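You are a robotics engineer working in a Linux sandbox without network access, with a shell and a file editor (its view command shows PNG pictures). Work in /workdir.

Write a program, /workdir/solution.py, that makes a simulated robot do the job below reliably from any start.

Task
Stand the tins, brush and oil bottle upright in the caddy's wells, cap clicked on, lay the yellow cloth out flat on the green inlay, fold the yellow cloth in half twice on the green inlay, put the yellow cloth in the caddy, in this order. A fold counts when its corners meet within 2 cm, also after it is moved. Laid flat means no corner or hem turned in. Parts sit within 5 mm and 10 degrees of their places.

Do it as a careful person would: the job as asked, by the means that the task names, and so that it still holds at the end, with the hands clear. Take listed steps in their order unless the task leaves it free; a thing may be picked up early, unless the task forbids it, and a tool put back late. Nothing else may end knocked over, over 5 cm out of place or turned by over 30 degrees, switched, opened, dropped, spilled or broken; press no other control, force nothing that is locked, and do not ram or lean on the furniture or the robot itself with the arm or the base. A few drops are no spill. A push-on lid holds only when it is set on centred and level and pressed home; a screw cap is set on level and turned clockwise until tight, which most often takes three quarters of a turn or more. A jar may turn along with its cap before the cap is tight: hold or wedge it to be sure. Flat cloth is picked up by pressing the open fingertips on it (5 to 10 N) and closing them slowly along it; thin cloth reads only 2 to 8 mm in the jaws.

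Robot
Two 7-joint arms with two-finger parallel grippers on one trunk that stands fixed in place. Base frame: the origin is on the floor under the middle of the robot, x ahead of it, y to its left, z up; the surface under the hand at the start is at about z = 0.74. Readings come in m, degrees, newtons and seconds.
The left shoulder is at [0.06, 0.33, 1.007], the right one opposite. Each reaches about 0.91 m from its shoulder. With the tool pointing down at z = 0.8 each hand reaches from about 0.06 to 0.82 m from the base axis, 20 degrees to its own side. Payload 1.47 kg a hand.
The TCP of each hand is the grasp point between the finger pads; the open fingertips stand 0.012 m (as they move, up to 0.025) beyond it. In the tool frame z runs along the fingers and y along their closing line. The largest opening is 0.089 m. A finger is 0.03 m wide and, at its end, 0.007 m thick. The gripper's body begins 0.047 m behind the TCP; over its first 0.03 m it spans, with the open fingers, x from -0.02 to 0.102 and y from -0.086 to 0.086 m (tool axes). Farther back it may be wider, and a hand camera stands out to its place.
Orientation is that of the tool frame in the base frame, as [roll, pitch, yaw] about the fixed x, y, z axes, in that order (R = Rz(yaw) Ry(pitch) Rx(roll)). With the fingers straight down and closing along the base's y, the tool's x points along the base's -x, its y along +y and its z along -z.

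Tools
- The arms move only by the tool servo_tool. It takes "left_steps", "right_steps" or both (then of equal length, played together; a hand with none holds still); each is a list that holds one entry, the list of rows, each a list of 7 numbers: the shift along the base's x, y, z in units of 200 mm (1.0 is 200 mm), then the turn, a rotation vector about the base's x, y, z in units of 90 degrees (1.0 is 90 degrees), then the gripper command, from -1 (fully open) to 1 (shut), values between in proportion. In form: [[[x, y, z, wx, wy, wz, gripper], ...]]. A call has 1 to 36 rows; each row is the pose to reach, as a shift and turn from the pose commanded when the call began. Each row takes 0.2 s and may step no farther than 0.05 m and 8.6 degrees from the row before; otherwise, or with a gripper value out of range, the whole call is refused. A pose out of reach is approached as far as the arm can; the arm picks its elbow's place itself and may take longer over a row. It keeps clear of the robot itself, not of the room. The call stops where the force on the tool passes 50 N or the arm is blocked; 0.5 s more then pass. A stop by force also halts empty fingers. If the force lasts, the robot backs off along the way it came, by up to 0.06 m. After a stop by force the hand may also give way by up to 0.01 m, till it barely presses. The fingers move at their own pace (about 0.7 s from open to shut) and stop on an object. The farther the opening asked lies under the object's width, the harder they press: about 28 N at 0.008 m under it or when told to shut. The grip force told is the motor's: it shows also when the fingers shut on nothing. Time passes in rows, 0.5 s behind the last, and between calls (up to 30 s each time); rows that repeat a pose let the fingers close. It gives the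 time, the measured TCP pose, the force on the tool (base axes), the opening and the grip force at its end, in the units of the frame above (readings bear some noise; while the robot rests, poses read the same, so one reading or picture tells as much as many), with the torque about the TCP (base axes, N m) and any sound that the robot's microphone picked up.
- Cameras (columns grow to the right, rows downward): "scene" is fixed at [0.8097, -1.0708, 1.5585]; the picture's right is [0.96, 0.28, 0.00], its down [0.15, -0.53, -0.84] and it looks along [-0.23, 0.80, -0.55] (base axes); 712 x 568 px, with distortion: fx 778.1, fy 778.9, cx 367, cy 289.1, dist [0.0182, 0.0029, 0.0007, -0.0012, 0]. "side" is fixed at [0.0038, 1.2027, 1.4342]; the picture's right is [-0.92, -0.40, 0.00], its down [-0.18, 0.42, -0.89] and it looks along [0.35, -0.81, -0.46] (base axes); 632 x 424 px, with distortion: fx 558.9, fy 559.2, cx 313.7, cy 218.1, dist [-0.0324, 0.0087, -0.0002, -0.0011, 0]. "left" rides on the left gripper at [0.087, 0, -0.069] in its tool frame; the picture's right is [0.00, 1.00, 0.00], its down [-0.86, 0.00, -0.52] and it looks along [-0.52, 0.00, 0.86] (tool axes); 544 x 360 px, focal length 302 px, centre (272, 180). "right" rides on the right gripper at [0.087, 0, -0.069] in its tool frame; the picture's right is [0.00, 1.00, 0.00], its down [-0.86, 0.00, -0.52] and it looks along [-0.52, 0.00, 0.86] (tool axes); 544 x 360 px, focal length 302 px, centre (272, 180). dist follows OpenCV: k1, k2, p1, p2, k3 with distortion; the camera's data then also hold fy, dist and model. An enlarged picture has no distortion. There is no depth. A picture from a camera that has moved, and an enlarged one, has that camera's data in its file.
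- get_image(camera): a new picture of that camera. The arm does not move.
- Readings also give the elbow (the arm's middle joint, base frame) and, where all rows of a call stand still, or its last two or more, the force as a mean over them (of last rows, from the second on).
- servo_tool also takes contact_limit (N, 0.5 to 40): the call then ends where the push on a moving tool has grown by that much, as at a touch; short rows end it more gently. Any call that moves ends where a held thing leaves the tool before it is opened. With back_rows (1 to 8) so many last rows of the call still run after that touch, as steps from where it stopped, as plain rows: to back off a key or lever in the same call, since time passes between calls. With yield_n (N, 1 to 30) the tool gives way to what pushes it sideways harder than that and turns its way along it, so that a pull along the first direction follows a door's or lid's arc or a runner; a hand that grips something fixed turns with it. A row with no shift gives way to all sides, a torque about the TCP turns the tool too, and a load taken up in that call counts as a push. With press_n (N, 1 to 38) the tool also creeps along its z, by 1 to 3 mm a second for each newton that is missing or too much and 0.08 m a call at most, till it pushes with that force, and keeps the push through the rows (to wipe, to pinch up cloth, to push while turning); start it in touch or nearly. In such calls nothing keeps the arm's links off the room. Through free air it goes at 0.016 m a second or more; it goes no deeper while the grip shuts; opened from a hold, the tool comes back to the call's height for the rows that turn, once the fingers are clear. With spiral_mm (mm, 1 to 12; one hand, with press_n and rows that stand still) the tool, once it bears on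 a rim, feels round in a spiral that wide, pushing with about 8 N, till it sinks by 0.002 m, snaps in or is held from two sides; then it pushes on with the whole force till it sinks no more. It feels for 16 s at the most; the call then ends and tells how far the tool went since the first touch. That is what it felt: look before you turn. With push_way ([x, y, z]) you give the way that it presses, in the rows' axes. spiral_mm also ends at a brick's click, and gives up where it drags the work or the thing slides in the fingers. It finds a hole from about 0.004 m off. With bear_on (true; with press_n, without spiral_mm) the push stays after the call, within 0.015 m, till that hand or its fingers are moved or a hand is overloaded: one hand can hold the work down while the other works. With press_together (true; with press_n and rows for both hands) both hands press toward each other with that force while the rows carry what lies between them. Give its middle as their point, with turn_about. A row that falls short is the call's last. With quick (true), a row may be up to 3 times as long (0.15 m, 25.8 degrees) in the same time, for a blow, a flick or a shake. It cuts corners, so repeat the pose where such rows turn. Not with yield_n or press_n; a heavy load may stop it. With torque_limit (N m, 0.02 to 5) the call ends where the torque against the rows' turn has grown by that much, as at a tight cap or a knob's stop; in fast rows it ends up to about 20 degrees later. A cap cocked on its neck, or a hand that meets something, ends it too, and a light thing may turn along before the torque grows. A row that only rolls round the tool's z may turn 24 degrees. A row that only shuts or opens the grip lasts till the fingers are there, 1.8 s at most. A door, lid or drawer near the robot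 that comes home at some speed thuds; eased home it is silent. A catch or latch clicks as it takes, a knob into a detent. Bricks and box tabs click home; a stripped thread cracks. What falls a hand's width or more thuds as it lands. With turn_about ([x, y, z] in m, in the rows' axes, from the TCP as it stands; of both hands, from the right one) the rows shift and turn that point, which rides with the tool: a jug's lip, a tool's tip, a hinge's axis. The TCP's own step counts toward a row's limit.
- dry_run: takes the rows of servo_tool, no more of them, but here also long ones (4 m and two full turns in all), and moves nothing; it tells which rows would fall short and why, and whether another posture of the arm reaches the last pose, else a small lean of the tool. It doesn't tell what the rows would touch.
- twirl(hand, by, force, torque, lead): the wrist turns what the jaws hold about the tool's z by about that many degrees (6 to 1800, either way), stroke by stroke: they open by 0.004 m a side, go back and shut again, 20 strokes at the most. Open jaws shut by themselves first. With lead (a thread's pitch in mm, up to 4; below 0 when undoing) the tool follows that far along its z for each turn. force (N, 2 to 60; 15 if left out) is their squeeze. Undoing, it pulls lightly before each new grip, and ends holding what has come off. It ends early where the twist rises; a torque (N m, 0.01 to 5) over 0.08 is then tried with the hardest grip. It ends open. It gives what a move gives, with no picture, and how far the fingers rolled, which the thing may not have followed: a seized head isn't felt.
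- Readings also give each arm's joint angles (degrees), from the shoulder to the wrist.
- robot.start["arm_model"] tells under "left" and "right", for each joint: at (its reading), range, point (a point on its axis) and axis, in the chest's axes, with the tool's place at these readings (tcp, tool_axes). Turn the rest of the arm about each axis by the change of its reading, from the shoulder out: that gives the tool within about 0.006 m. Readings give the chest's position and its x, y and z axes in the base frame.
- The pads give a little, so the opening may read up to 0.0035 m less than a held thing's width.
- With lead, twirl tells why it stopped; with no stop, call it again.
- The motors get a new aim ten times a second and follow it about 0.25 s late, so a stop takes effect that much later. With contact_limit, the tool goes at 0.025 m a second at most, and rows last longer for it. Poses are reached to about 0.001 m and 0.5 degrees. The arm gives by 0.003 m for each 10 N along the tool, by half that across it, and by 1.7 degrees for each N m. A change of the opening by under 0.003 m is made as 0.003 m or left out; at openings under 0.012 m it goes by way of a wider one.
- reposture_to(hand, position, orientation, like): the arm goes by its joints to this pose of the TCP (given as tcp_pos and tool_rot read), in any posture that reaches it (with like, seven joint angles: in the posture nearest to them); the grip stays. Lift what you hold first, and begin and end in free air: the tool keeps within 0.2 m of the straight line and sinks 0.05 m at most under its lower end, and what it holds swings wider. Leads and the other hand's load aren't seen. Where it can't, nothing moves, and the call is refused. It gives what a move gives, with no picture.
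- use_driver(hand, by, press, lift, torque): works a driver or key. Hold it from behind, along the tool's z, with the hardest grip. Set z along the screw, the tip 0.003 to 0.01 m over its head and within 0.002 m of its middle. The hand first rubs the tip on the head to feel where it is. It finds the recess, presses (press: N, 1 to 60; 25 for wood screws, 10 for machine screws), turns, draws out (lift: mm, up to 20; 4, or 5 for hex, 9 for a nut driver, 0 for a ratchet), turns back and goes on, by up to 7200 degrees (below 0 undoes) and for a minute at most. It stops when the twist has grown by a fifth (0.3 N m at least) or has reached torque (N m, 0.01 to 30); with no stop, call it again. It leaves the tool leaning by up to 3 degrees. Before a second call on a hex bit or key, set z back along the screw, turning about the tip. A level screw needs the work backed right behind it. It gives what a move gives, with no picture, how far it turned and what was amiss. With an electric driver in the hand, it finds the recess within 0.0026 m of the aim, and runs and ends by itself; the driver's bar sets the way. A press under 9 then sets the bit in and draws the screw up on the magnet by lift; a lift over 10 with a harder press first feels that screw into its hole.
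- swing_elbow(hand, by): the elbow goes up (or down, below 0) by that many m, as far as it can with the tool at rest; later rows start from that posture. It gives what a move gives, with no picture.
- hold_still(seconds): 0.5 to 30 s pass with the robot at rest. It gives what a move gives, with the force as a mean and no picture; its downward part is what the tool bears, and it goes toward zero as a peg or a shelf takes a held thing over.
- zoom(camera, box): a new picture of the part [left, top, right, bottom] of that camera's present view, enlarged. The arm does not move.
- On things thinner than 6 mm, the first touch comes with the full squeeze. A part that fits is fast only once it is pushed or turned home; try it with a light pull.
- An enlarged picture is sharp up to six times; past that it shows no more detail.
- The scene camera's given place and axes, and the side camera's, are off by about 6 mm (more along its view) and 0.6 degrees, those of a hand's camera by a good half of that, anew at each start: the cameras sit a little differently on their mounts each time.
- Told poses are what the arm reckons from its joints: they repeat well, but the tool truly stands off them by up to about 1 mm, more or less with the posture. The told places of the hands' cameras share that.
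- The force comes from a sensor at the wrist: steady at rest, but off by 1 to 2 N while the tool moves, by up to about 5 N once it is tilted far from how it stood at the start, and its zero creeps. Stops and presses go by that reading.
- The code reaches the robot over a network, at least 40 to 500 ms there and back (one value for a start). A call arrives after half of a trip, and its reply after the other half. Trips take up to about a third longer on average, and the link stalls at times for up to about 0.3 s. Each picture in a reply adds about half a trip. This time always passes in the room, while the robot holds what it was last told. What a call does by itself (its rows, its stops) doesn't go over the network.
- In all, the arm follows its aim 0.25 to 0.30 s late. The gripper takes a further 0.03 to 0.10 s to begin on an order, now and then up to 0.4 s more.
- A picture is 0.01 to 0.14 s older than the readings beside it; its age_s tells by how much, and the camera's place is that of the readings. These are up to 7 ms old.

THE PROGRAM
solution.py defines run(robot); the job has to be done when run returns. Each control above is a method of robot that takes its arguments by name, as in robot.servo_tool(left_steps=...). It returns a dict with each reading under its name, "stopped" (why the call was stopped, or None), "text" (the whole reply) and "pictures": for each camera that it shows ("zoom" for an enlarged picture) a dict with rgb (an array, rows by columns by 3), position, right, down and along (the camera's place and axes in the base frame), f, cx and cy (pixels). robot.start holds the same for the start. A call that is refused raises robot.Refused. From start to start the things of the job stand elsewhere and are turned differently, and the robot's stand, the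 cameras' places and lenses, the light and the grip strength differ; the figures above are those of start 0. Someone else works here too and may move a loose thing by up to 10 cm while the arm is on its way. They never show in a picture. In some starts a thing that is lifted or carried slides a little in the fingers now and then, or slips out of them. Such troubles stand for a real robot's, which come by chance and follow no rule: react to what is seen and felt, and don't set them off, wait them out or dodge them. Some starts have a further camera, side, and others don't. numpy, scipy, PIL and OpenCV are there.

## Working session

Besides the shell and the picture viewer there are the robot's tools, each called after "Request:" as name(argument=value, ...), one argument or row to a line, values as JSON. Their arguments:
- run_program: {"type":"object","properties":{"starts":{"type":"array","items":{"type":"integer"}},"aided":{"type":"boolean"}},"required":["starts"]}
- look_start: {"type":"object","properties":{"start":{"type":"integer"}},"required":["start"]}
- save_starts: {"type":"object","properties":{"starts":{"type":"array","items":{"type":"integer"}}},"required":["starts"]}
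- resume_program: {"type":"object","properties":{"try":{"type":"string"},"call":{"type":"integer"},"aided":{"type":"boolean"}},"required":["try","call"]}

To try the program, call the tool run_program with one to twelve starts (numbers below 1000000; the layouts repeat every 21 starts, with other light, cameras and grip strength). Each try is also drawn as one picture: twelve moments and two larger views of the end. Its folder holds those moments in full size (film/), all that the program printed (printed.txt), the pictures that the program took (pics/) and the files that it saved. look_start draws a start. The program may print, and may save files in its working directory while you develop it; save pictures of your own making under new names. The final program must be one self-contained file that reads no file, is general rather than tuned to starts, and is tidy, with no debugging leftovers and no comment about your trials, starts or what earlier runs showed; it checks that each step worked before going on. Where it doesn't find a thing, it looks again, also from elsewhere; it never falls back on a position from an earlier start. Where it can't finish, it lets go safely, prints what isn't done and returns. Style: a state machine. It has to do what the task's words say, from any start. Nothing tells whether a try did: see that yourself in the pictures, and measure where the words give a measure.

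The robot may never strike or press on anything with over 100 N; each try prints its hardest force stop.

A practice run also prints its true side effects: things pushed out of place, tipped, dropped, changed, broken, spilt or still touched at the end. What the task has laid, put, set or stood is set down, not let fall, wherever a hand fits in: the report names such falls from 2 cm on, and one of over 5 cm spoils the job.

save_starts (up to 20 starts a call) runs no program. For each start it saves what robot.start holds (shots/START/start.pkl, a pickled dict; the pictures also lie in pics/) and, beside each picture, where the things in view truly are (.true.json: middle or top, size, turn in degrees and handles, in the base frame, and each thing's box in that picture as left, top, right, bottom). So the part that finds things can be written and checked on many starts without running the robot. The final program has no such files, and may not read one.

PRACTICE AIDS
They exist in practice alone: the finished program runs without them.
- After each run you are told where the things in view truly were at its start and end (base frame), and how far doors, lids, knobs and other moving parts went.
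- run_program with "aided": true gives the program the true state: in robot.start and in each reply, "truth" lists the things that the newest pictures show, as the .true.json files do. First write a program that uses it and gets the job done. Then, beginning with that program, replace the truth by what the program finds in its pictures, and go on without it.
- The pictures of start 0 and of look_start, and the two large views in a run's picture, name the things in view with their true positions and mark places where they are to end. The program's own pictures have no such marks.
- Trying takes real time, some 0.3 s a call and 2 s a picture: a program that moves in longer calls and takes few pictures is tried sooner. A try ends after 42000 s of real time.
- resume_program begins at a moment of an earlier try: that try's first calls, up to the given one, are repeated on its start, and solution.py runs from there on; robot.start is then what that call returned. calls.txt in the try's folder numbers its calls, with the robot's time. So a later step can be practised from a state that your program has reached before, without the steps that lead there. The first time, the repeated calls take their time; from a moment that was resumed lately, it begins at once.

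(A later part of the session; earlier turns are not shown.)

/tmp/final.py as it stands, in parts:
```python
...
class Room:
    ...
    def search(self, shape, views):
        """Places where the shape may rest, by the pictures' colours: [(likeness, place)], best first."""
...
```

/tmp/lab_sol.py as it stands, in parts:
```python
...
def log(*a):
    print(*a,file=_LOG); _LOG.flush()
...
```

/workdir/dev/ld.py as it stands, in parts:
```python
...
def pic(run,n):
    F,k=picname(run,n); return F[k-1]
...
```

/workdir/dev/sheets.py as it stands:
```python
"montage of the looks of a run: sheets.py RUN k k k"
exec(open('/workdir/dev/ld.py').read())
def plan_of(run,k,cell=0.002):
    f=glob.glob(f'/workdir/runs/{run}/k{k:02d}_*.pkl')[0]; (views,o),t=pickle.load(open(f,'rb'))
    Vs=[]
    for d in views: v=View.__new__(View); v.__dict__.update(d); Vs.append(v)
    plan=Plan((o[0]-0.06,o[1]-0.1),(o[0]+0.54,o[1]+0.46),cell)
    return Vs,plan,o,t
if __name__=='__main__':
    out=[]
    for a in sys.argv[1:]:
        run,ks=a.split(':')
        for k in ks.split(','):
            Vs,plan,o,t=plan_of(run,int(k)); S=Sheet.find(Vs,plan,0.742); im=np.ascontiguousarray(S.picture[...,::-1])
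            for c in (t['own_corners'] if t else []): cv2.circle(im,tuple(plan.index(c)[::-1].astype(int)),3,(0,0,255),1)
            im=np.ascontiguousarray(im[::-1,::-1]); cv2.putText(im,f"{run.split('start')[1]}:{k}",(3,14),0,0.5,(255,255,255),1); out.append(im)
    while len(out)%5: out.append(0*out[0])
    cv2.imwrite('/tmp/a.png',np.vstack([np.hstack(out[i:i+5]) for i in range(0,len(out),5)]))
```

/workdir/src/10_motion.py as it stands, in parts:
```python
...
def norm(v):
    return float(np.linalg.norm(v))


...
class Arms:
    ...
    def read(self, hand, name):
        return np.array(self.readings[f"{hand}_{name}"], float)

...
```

```bash
cd /workdir && cat src/30_edges.py; sed -n 1,160p src/40_shapes.py; grep "locate polish" runs/105_start53/log.txt; cat > /tmp/v53.py <<'E'
exec(open('/workdir/dev/ld.py').read())
r='105_start53'
a=cv2.imread(pic(r,21)); b=cv2.imread(pic(r,20))
print(a.shape,b.shape)
h=360
cv2.imwrite('/tmp/a.png',np.hstack([cv2.resize(a,(int(a.shape[1]*h/a.shape[0]),h)),b]))
E
python3 /tmp/v53.py
```

```text
# ----------------------------------------------------------------------------
# Fitting a model's edges to pictures
# ----------------------------------------------------------------------------

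def edge_slopes(view, pixels, normals):
    """How steeply the colour changes along the normals at the pixels (any number of them a row)."""
    ends = [cv2.remap(view.tones, *np.moveaxis((pixels + s * normals[:, None]).astype(np.float32), -1, 0),
                      cv2.INTER_CUBIC, borderMode=cv2.BORDER_REPLICATE) for s in (-1, 1)]
    return np.linalg.norm(ends[1] - ends[0], axis=2)


def match_edges(view, points, tangents, slide, reach):
    """Slides the model over the picture by up to `slide` metres, then seeks each point's edge within `reach`.
    Returns the edges' pixels, their normals (in metres a pixel) and their weights."""
    u = view.project(points)
    t = view.project(points + 1e-3 * tangents) - u
    normals = np.stack([-t[:, 1], t[:, 0]], 1) / (np.linalg.norm(t, axis=1, keepdims=True) + 1e-9)
    metre = view.focal[0] / np.median(np.linalg.norm(points - view.position, axis=1))
    seen = view.sees(points)
    if slide:
        steps = np.arange(0, slide * metre + 1, max(slide * metre / 16, 1.0))
        steps = np.concatenate([-steps[:0:-1], steps])
        shifts = np.stack(np.meshgrid(steps, steps), -1).reshape(-1, 2)
        slopes = edge_slopes(view, u[:, None] + shifts, normals * max(steps[1] - steps[0], 1))
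        u = u + shifts[np.argmax(np.sqrt(slopes[seen]).sum(0))]
    span = max(reach * metre, 1.5)
    offsets = np.arange(-np.ceil(span + 1), np.ceil(span + 1) + 0.1, 0.5)
    slopes = edge_slopes(view, u[:, None] + offsets[:, None] * normals[:, None], normals)
    best = np.clip(np.argmax(slopes * np.exp(-0.5 * (offsets / span) ** 2), 1), 1, len(offsets) - 2)
    a, b, c = (slopes[np.arange(len(u)), best + k] for k in (-1, 0, 1))
    found = offsets[best] + 0.5 * np.clip(0.5 * (a - c) / np.minimum(a - 2 * b + c, -1e-6), -1, 1)
    return u + found[:, None] * normals, normals / metre, seen * np.clip((b - 0.02) / 0.08, 0, 1)


def fit_edges(views, edges, carry, spread, slide):
    """Finds the parameters, each of about its spread, that bring a model's edges onto the pictures' edges.
    edges(x, view) gives points and tangents, carry(x, view, points) takes points to where x has them.
    Returns the parameters and the share of the points in view that met an edge."""
    return max((follow_edges(views, edges, carry, np.array(spread, float), first) for first in (slide, slide / 3)),
               key=lambda fit: fit[1])


def follow_edges(views, edges, carry, spread, slide):
    x = np.zeros(len(spread))
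    for slide, reach in ((slide, 0.002), (slide / 3, 0.002), (0, 0.0015), (0, 0.001)):
        matches = []
        for view in views:
            points, tangents = edges(x, view)
            matches.append((view, points, *match_edges(view, carry(x, view, points), tangents, slide, reach)))
        weights = np.concatenate([m[4] for m in matches])

        def errors(y):
            return np.concatenate([((view.project(carry(y, view, points)) - pixels) * normals).sum(1)
                                   for view, points, pixels, normals, _ in matches])

        for scale in (max(slide, reach), reach / 2, reach / 3):
            e = errors(x)
            slope = np.stack([errors(x + d) - e for d in np.eye(len(x)) * 1e-5], 1) / 1e-5
            weighted = slope.T * weights / (1 + (e / scale) ** 2) / 0.003 ** 2
            x = x - np.linalg.solve(weighted @ slope + np.diag(spread ** -2), weighted @ e + x / spread ** 2)
    pixel = np.concatenate([np.linalg.norm(m[3], axis=1) for m in matches])
    met = (np.abs(errors(x)) < np.maximum(0.0005, 0.7 * pixel)) & (weights > 0.3)
    return x, met.sum() / max(sum(view.sees(carry(x, view, points)).sum() for view, points, *_ in matches), 25)


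def turning(vector):
    """The turn by a rotation vector in radians."""
    return Rotation.from_rotvec(vector).as_matrix()


def ring(centre, radius, count):
    a = np.linspace(0, 2 * np.pi, count, endpoint=False)
    out = np.stack([np.cos(a), np.sin(a), 0 * a], 1)
    return np.array(centre) + radius * out, np.cross(UP, out)


def line(a, b, count):
    return np.linspace(a, b, count), np.tile(unit(np.subtract(b, a)), (count, 1))


# ----------------------------------------------------------------------------
# The tins, the brush, the bottle and its cap: turned shapes with coloured bands
# ----------------------------------------------------------------------------

Hold = collections.namedtuple("Hold", "width top aslant across")
RESTING = (0.01, 0.01, 0.0002, 0.001, 0.001, 0.25)
LOOSE = (0.01, 0.01, 0.01, 0.2, 0.2, 0.2)


def standing(axis):
    return abs(axis[2]) > 0.7


def frame_about(axis):
    first = unit(np.cross(axis, [0.3, 0.5, 0.7]))
    return np.stack([first, np.cross(axis, first), axis], 1)


def beyond(excess):
    """The signed distance to a box, from how far a point lies beyond each pair of its faces."""
    return np.linalg.norm(np.maximum(excess, 0), axis=-1) + np.minimum(excess.max(-1), 0)


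class Shape:
    """A solid of revolution. Its profile runs from the middle of the foot to the middle of the top,
    as (height, radius, colour of the stretch that ends there) in mm. Its place is (centre, axis).
    hold gives its width in the jaws and the heights where they take it: from the top, aslant, across."""

    def __init__(self, name, profile, hold):
        self.name = name
        self.hold = hold
        self.length = max(row[0] for row in profile) / 1000
        self.heights = np.array([0] + [row[0] for row in profile]) / 1000 - self.length / 2
        self.radii = np.array([0] + [row[1] for row in profile]) / 1000
        self.colours = [row[2] for row in profile]
        self.radius = self.radii.max()
        ends = list(zip(self.heights, self.radii))
        self.lying_height, self.lying_rise = max(((r * t - u * s) / (t - s), (u - r) / (t - s))
                                                 for s, r in ends if s < 0 for t, u in ends if t > 0)

    def lying(self, yaw):
        """The axis when the shape lies on its side with its top toward the yaw."""
        return unit(at(heading(yaw), self.lying_rise))

    def resting_axes(self):
        on_end = [UP] if self.length > 2 * self.hold.width else [UP, -UP]
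        return on_end + [self.lying(yaw) for yaw in range(0, 360, 15)]

    def stretches(self):
        """Each stretch of the profile: its ends (height, radius), its outward normal and its colour."""
        ends = np.stack([self.heights, self.radii], 1)
        return [(a, b, across(unit(b - a)), colour) for a, b, colour in zip(ends, ends[1:], self.colours)]

    def skin(self):
        """Points of the surface in the shape's own axes, with their normals, areas and colours."""
        out = ring((0, 0, 0), 1, 14)[0]
        rows = []
        for a, b, n, colour in self.stretches():
            count = int(np.ceil(norm(b - a) / 0.007))
            for s, r in np.linspace(a, b, 2 * count + 1)[1::2]:
                rows += [(s * UP + r * o, n[0] * UP + n[1] * o, r * norm(b - a) / count, colour) for o in out]
        return [np.array(column) for column in zip(*rows)]

    def likeness(self, view, centres, axis):
        """How well the picture's colours suit the shape at each centre: 1 is all of it and nothing round it."""
        points, normals, areas, colours = self.skin
        frame = frame_about(axis)
        facing = normals @ frame.T @ unit(view.position - centres.mean(0))
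        beside = points + 0.004 * normals
        rim = ((np.abs(facing) < 0.3)
               & ((np.linalg.norm(beside[:, :2], axis=1) > self.radius) | (np.abs(beside[:, 2]) > self.length / 2)))
        known = np.isin(colours, list(view.colours))
        score = np.zeros(len(centres))
        for offsets, weights, sign in ((points, areas * np.maximum(facing - 0.2, 0), 1), (beside, areas * rim, -0.8)):
            total = (weights * known).sum() + 0.6 * (weights * ~known).sum() + 1e-12
            for colour in set(colours[known & (weights > 0)]):
                chosen = (colours == colour) & (weights > 0)
                values = view.sample(view.colours[colour], centres[:, None] + offsets[chosen] @ frame.T)
                score += sign * values @ weights[chosen] / total
        return score

    def half_height(self, axis):
        return self.length / 2 if standing(axis) else self.lying_height

    def distance(self, place, points):
        """From each point to the cylinders that enclose the shape's stretches."""
        along = (points - place[0]) @ place[1]
        off = np.linalg.norm(points - place[0] - along[..., None] * place[1], axis=-1)
        along, off = along[..., None], off[..., None]
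        return beyond(np.stack([np.maximum(self.heights[:-1] - along, along - self.heights[1:]),
                                off - np.maximum(self.radii[:-1], self.radii[1:])], -1)).min(-1)

    def rims(self, place):
        """Points round the shape's widest cylinder."""
        points = np.vstack([ring(s * self.length * UP, self.radius, 12)[0] for s in (-0.5, -0.17, 0.17, 0.5)])
        return place[0] + points @ frame_about(place[1]).T

    def edges(self, place, eye):
        """Points and tangents of the outline and of the bands' borders, as seen from the eye."""
        centre, axis = place
        height = (eye - centre) @ axis
        toward = eye - centre - height * axis + 1e-6 * np.cross(axis, [0.3, 0.5, 0.7])
        off, toward = norm(toward), unit(toward)
        aside = np.cross(axis, toward)
        points, tangents = [], []
        stretches = self.stretches()
        for (_, (s, r), before, colour), (_, _, after, next_colour) in zip(stretches, stretches[1:]):
            a = np.linspace(0, 2 * np.pi, int(r * 2400) + 8, endpoint=False)
            facing = [n[0] * (height - s) + n[1] * (off * np.cos(a) - r) > 0 for n in (before, after)]
            convex = before[0] * after[1] - before[1] * after[0] < 0
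            a = a[(convex & (facing[0] != facing[1])) | ((colour != next_colour) & facing[0] & facing[1])]
            out = np.outer(np.cos(a), toward) + np.outer(np.sin(a), aside)
            points.append(centre + s * axis + r * out)
            tangents.append(np.cross(axis, out))
        for (s0, r0), (s1, r1), n, _ in stretches:
            cosine = (n[1] * r0 - n[0] * (height - s0)) / (n[1] * off + 1e-12)
            if abs(cosine) < 0.95 and s1 - s0 > 0.003:
                for sign in (-1, 1):
                    out = cosine * toward + sign * np.sqrt(1 - cosine ** 2) * aside
                    p, t = line(s0 * axis + r0 * out, s1 * axis + r1 * out, int((s1 - s0) * 450) + 3)
                    points.append(centre + p[1:-1])
                    tangents.append(t[1:-1])
        return np.vstack(points), np.vstack(tangents)

    def fit(self, place, views, spread=RESTING, slide=0.006, frame=np.eye(3), above=0.0):
        """The place that suits the pictures' edges, and how well. spread tells how free the shift along
        and the turn about the frame's axes are; what lies under the height `above` is hidden."""
        centre, axis = place

        def turn(x):
            return turning(frame @ x[3:])

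        def edges(x, view):
            middle = centre + frame @ x[:3]
            points, tangents = self.edges((middle, turn(x) @ axis), view.position)
            shown = points[:, 2] >= min(above, points[:, 2].max())
            return (points[shown] - middle) @ turn(x), tangents[shown]

        x, share = fit_edges(views, edges, lambda x, _, p: centre + frame @ x[:3] + p @ turn(x).T, spread, slide)
        return (centre + frame @ x[:3], turn(x) @ axis), share


POLISH = Shape("polish tin", [(0, 24, "grey"), (5, 24, "grey"), (30.4, 24, "cream"), (33.5, 24.2, "grey"),
                              (43, 24.2, "red"), (44, 23.2, "red"), (44, 0, "red")], Hold(0.047, 0.027, 0.032, 0.022))
WAX = Shape("wax tin", [(0, 19.7, "grey"), (7.4, 19.7, "grey"), (32.5, 19.7, "yellow"), (35.6, 19.9, "grey"),
                        (44, 19.9, "cream"), (45, 18.9, "cream"), (45, 0, "cream")], Hold(0.039, 0.027, 0.032, 0.022))
BRUSH = Shape("brush", [(0, 6, "blue"), (1, 7.1, "blue"), (52.5, 7.1, "blue"), (64.7, 7.2, "steel"),
                        (81.3, 9.4, "tan"), (87, 8.2, "tan"), (87, 0, "tan")], Hold(0.014, 0.05, 0.051, 0.034))
BOTTLE = Shape("oil bottle", [(0, 15.6, "yellow"), (22.2, 15.6, "yellow"), (50.8, 15.6, "cream"),
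                              (55.3, 15.6, "yellow"), (62.5, 11.8, "yellow"), (67.9, 6, "yellow"), (72.3, 6, "yellow"),
                              (83.6, 2.1, "yellow"), (83.6, 0, "yellow")], Hold(0.03, 0.031, 0.042, 0.03))
CAP = Shape("bottle cap", [(0, 6.3, "hole"), (0, 9, "black"), (21, 9, "black"), (22, 8, "black"), (22, 0, "black")],
            Hold(0.018, 0.008, 0.014, 0.011))
CAP_SEAT = 0.067
PARTS = (POLISH, WAX, BRUSH, BOTTLE, CAP)
   locate polish tin [ 0.5249 -0.2276  0.7622] [-0.  0.  1.] 0.27 1.0
   locate polish tin [ 0.5249 -0.2276  0.7622] [-0.  0.  1.] 0.35 1.0
   locate polish tin [ 0.5249 -0.2276  0.7622] [-0.  0.  1.] 0.26 1.0
   locate polish tin [ 0.525  -0.2277  0.7622] [0. 0. 1.] 0.47 1.0
   locate polish tin [ 0.525  -0.2275  0.7622] [-0.  0.  1.] 0.2 1.0
   locate polish tin [ 0.5248 -0.2279  0.7622] [-0.  0.  1.] 0.23 1.0
   locate polish tin [ 0.525  -0.2277  0.7622] [-0.  0.  1.] 0.35 1.0
   locate polish tin [ 0.5248 -0.2277  0.7622] [-0.  0.  1.] 0.26 1.0
   locate polish tin [ 0.525  -0.2275  0.7622] [-0.  0.  1.] 0.23 1.0
   locate polish tin [ 0.5252 -0.2277  0.7622] [-0.  0.  1.] 0.33 1.0
   locate polish tin [ 0.5248 -0.2277  0.7622] [-0.  0.  1.] 0.26 1.0
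   locate polish tin [ 0.5249 -0.2276  0.7622] [-0. -0.  1.] 0.29 1.0
   locate polish tin [ 0.5249 -0.2276  0.7622] [-0.  0.  1.] 0.24 1.0
(360, 544, 3) (360, 544, 3)
```

View /tmp/a.png

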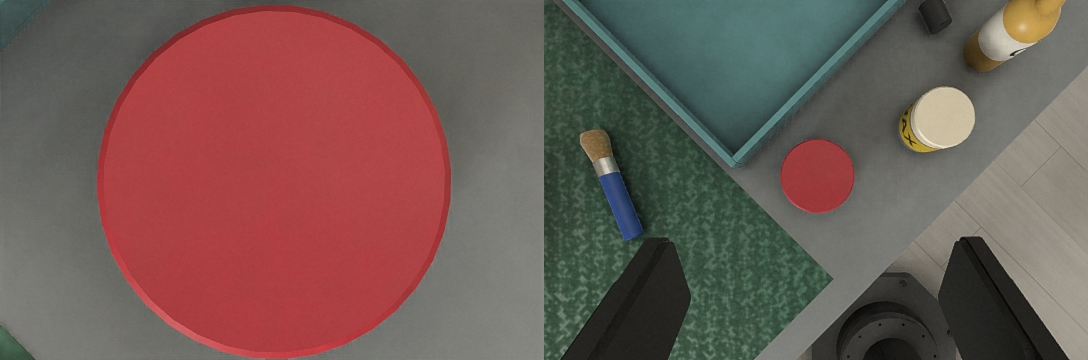

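```bash
cd /workdir && python3 dev/sheets.py 105_start48:9,11,12,15,16 105_start55:12,13,14,15,16,17,18,19,20,21 105_start54:6,7,10 105_start56:24,27; grep -hE "SHEET|SIDES|laid|pinched|NIP" runs/105_start48/log.txt | cut -c1-250 | tail -19;  grep -h "SHEET" runs/105_start55/log.txt | cut -c1-250 | sed -n 12,22p
```

```text
   SHEET k8 area 1.007 L [414, 415] W [296, 296] short [-2, -3, 1, 1, -2, -3, -5, 4] over [-12, -47, -76] | open 0.98 c [[426, 346, 11], [422, 63, 0], [13, 48, 0], [16, 343, 7]] pairs [410, 409, 283, 295, 509, 493]
   NIP 5.5 [0.0023, 0.0023]
   SHEET k9 area 0.990 L [409, 415] W [291, 294] short [2, -2, 5, 3, -4, -3, -4, 4] over [-13, -48, -76] | open 0.96 c [[425, 345, 11], [416, 61, 0], [14, 53, 0], [16, 343, 7]] pairs [409, 402, 284, 290, 504, 489]
   NIP 6 [0.0021, 0.0023]
    laid [[-2, 319, 3], [27, 35, 9], [402, 47, 5], [395, 343, 19]] tips [[399, 328, 6], [401, 64, 7]]
   SHEET k10 area 1.016 L [419, 415] W [298, 296] short [-6, -3, -1, 0, 5, -3, -4, -1] over [2, -22, -79] | open 1.0 c [[-2, 319, 3], [27, 35, 9], [424, 50, 15], [414, 343, 4]] pairs [417, 397, 286, 293, 504, 495]
   SHEET k11 area 1.020 L [419, 415] W [298, 298] short [-6, -3, -1, -1, 4, -3, -4, -1] over [-1, -22, -80] | open 1.0 c [[1, 320, 3], [26, 35, 9], [424, 48, 15], [417, 343, 4]] pairs [417, 398, 286, 295, 503, 498]
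   NIP 5.5 [0.0023, 0.0023]
    pinched [[19, 322, 2], [45, 37, 9], [407, 47, 15], [400, 342, 4]] tips [[209, 315, 14], [223, 53, 13]]
   SHEET k12 area 0.515 L [209, 208] W [301, 300] short  over [-24, -47, -72] | open 0.51 c [[27, 348, 1], [36, 63, 11], [32, 49, 0], [30, 347, 0]] pairs [3, 18, 285, 298, 299, 284]
   SIDES {1: np.float64(305.0), -1: np.float64(303.0)}
   NIP 4.5 [0.0053, 0.0044]
    pinched [[22, 326, 1], [36, 78, 11], [31, 65, 0], [28, 329, 0]] tips [[51, 198, 22], [187, 198, 15]]
    laid [[20, 323, 0], [23, 312, 14], [11, 317, 4], [13, 317, 2]] tips [[145, 298, 15], [145, 161, 12]]
   SHEET k15 area 0.262 L [150, 151] W [211, 211] short  over [-8, -112, -98] | open 0.26 c [[20, 323, 0], [24, 311, 14], [11, 317, 4], [13, 317, 2]] pairs [9, 17, 19, 3, 12, 17]
   SHEET k16 area 0.262 L [150, 151] W [211, 211] short  over [-8, -112, -98] | open 0.26 c [[19, 324, 0], [25, 312, 13], [11, 317, 4], [13, 317, 2]] pairs [9, 17, 19, 3, 11, 17]
    laid [[12, 320, 0], [18, 308, 13], [4, 313, 4], [5, 313, 2]] tips [[-48, 561, 327], [131, 218, 7]]
    laid [[338, -32, 5], [326, -51, 18], [331, -23, 10], [331, -26, 8]] tips [[-48, 561, 327], [240, -167, 15]]
   SHEET k17 area 0.254 L [205, 208] W [146, 153] short  over [-129, 189, -446] | open 0.26 c [[338, -32, 5], [326, -51, 19], [331, -23, 10], [331, -26, 8]] pairs [10, 30, 26, 4, 12, 28]
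   SHEET k11 area 0.995 L [414, 407] W [297, 295] short [-1, 4, 0, 2, -1, -1, -2, 1] over [-22, -51, -64] | open 0.99 c [[436, 346, 11], [428, 60, 16], [19, 65, 2], [31, 361, 0]] pairs [405, 409, 286, 296, 503, 498]
   SHEET k12 area 0.979 L [412, 405] W [291, 293] short [1, 6, 5, 5, -3, -3, -1, 0] over [-22, -51, -64] | open 0.97 c [[434, 347, 11], [425, 59, 16], [20, 68, 2], [31, 360, 0]] pairs [403, 405, 288, 292, 499, 496]
   SHEET k13 area 0.974 L [391, 418] W [297, 292] short [18, -3, 2, 4, -1, 4, -2, -2] over [-23, -41, -82] | open 0.98 c [[20, 341, 0], [31, 48, 2], [437, 51, 12], [427, 340, 14]] pairs [407, 406, 293, 289, 508, 492]
   SHEET k14 area 0.987 L [401, 412] W [296, 294] short [10, 2, 1, 3, -5, 1, -3, -3] over [-22, 1, -73] | open 0.99 c [[424, 350, 13], [465, 63, 8], [59, -2, 6], [19, 292, 0]] pairs [409, 411, 290, 297, 507, 501]
   SHEET k15 area 0.956 L [383, 408] W [296, 295] short [26, 8, 1, 2, -4, -2, 0, -3] over [-37, -28, -79] | open 0.96 c [[34, 327, 0], [52, 32, 5], [407, 53, 12], [433, 345, 16]] pairs [400, 356, 296, 293, 463, 493]
   SHEET k16 area 0.989 L [401, 416] W [295, 296] short [9, -2, 2, 2, -4, 1, -2, -3] over [-14, -48, -74] | open 0.99 c [[425, 348, 12], [422, 56, 14], [12, 55, 2], [14, 351, 0]] pairs [411, 410, 292, 296, 506, 504]
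   SHEET k17 area 0.989 L [401, 411] W [297, 296] short [10, 2, 0, 1, -3, 0, -4, 0] over [-31, -23, -77] | open 1.0 c [[29, 321, 0], [52, 25, 3], [465, 54, 0], [435, 346, 16]] pairs [407, 414, 297, 294, 511, 500]
   SHEET k18 area 0.948 L [405, 399] W [288, 287] short [8, 12, 9, 10, -3, -4, -2, -1] over [-45, -25, -74] | open 0.95 c [[43, 321, 0], [54, 27, 3], [460, 60, 0], [435, 350, 16]] pairs [393, 407, 294, 292, 492, 500]
   SHEET k19 area 0.975 L [403, 407] W [293, 295] short [9, 6, 4, 3, 1, -1, -4, -3] over [-33, -34, -78] | open 0.97 c [[429, 347, 14], [445, 56, 18], [46, 35, 4], [30, 330, 0]] pairs [400, 400, 291, 295, 494, 498]
   SHEET k20 area 0.969 L [393, 407] W [294, 297] short [18, 7, 2, 1, -4, 2, -5, -4] over [-28, -40, -71] | open 0.98 c [[35, 355, 0], [30, 60, 0], [440, 46, 10], [433, 338, 15]] pairs [399, 410, 295, 292, 510, 490]
   SHEET k21 area 0.975 L [402, 404] W [296, 293] short [10, 8, 2, 3, -4, -1, -2, 2] over [-33, -30, -77] | open 0.97 c [[437, 347, 14], [433, 64, 16], [44, 31, 5], [30, 327, 0]] pairs [408, 391, 283, 296, 504, 481]
```

View /tmp/a.png

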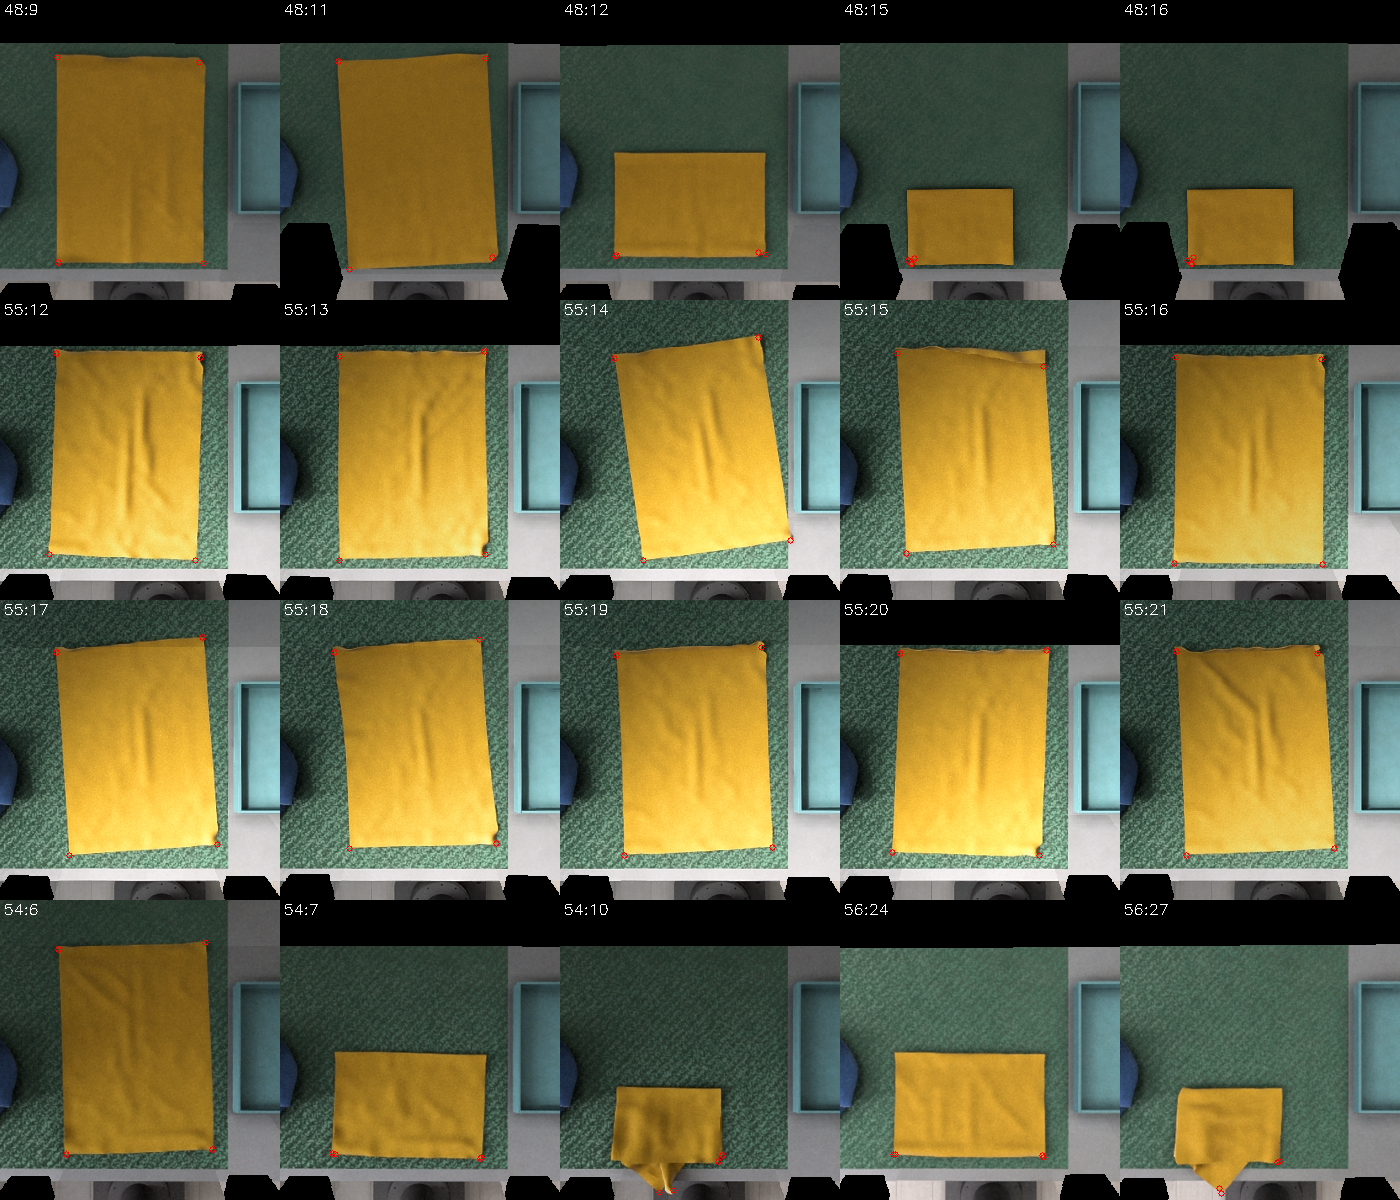

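```bash
cd /workdir && cat > /tmp/g.py <<'E'
import glob,re,numpy as np
for f in sorted(glob.glob('/workdir/runs/*/log.txt')):
    n=int(f.split('/')[3][:3])
    if n<88: continue
    L=open(f).read().split('\n'); flat=None; last=None
    for i,l in enumerate(L):
        if 'SHEET' in l: last=l
        if l.startswith('===== fold_cloth '): flat=last
        if l.startswith('===== fold_cloth_again'):
            j=i+1; ev=[]
            while j<len(L) and 'SHEET' not in L[j]:
                t=L[j].split()
                if t and t[0] in('NIP','PINCH','SIDES','TROUBLE','SLACK'): ev.append(re.sub(r'\[\[.*|np.float64','',L[j].strip())[:48])
                j+=1
            if j>=len(L): continue
            p=re.search(r'pairs (.*)',L[j]); c=re.search(r' c (\[\[.*\]\])',last); s=re.search(r'short (\[[^]]*\])',flat or '')
            if not(p and c): continue
            c=np.array(eval(c.group(1))); 
            R=c[c[:,1]<c[:,1].mean()]; Lf=c[c[:,1]>=c[:,1].mean()]
            d=lambda a:(int(np.linalg.norm(a[0]-a[-1])),int(a[:,2].max()))
            print(f.split('/')[3],'R',d(R),'L',d(Lf),s and eval(s.group(1))[4:6],' | '.join(ev),'->',max(eval(p.group(1))))
E
python3 /tmp/g.py | cut -c1-250
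```

```text
090_start0 R (6, 5) L (14, 13) [-2, -2] SIDES {1: (299.3), -1: (299.8)} | SLACK [(0.0053, 4.1)] | NIP 4.5 [0.0027, 0.0032] | PINCH 0.0 [0.0027, 0.0032]  -> 30
090_start1 R (5, 0) L (4, 2) [-2, -3] SIDES {1: (306.0), -1: (300.9)} | NIP 4.5 [0.0023, 0.0026] | PINCH 0.0 [0.0023, 0.0026]  -> 278
090_start10 R (8, 0) L (4, 0) [-1, -4] SIDES {1: (302.8), -1: (302.0)} | SLACK [(0.0048, 14.9)] | NIP 4.5 [0.0024, 0.0043] | PINCH 0.0 [0.0024, 0.0043]  -> 269
090_start11 R (7, 2) L (6, 0) [-1, -4] SIDES {1: (307.2), -1: (305.8)} | SLACK [(0.0064, 5.9)] | NIP 4.5 [0.004, 0.0036] | PINCH 0.0 [0.004, 0.0036]  -> 11
090_start13 R (4, 1) L (4, 3) [-1, -3] SIDES {1: (301.6), -1: (302.9)} | NIP 4.5 [0.0039, 0.0047] | PINCH 0.0 [0.0039, 0.0044]  -> 12
090_start18 R (14, 11) L (5, 2) [0, -2] SIDES {1: (302.9), -1: (300.9)} | SLACK [(0.0068, 12.6)] | SLACK [(0.0049, 14.6)] | NIP 4.5 [0.0043, 0.0043] | PINCH 0.0 [0.0043, 0.0043]  -> 17
090_start2 R (9, 4) L (18, 19) [-3, -4] SIDES {1: (312.4), -1: (300.9)} | SLACK [(0.0059, 6.4), (0.0056, 3.8)] | NIP 4.5 [0.0038, 0.0035] | PINCH 0.0 [0.0038, 0.0035]  -> 13
090_start20 R (13, 13) L (5, 5) [-3, 0] SIDES {1: (307.1), -1: (311.3)} | NIP 4.5 [0.0037, 0.0022] | PINCH 0.0 [0.0037, 0.0022]  -> 280
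090_start5 R (1, 1) L (4, 0) [-3, -4] SIDES {1: (304.1), -1: (302.0)} | SLACK [(0.0064, 8.9), (0.006, 11.6)] | NIP 4.5 [0.0048, 0.0048] | PINCH 0.0 [0.0048, 0.0048]  -> 11
090_start6 R (7, 0) L (6, 4) [-3, -2] SIDES {1: (304.0), -1: (306.8)} | SLACK [(0.0047, 3.7)] | NIP 4.5 [0.0039, 0.0031] | PINCH 0.0 [0.0039, 0.0031]  -> 12
090_start9 R (3, 0) L (3, 3) [-2, -2] SIDES {1: (304.5), -1: (302.0)} | SLACK [(0.006, 3.6)] | NIP 4.5 [0.0033, 0.0039] | PINCH 0.0 [0.0033, 0.0039]  -> 14
105_start44 R (6, 0) L (4, 1) [1, -1] SIDES {1: (300.0), -1: (301.0)} | SLACK [(0.0049, 6.0)] | NIP 4.5 [0.0041, 0.0049] | PINCH 0.0 [0.0041, 0.0049]  -> 9
105_start46 R (1, 1) L (7, 2) [-1, -2] SIDES {1: (301.0), -1: (306.0)} | SLACK [(0.0053, 6.7)] | NIP 4.5 [0.0045, 0.0045] | PINCH 0.0 [0.0045, 0.0045]  -> 13
105_start48 R (18, 11) L (3, 1) [4, -3] SIDES {1: (305.0), -1: (303.0)} | SLACK [(0.0069, 5.1), (0.0055, 4.0)] | NIP 4.5 [0.0053, 0.0044] | PINCH 0.0 [0.0048, 0.0044]  -> 19
105_start54 R (2, 0) L (7, 3) [0, -2] SIDES {1: (302.4), -1: (303.8)} | SLACK [(0.006, 3.0)] | NIP 4.5 [0.004, 0.0023] | PINCH 0.0 [0.004, 0.0023]  -> 145
105_start56 R (12, 11) L (1, 1) [-2, -1] SIDES {1: (303.9), -1: (302.0)} | TROUBLE the line to be folded along cannot be re -> 297
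105_start56 R (12, 11) L (1, 1) [-2, -1] SIDES {1: (303.6), -1: (302.1)} | TROUBLE the line to be folded along cannot be re -> 297
105_start56 R (5, 2) L (4, 1) [-1, -1] SIDES {1: (303.9), -1: (306.8)} | SLACK [(0.007, 4.1)] | SLACK [(0.0066, 3.5)] | SLACK [(0.0066, 2.8)] | NIP 4.5 [0.0066, 0.0023] | PINCH 0.0 [0.0035, 0.0023]  -> 132
```

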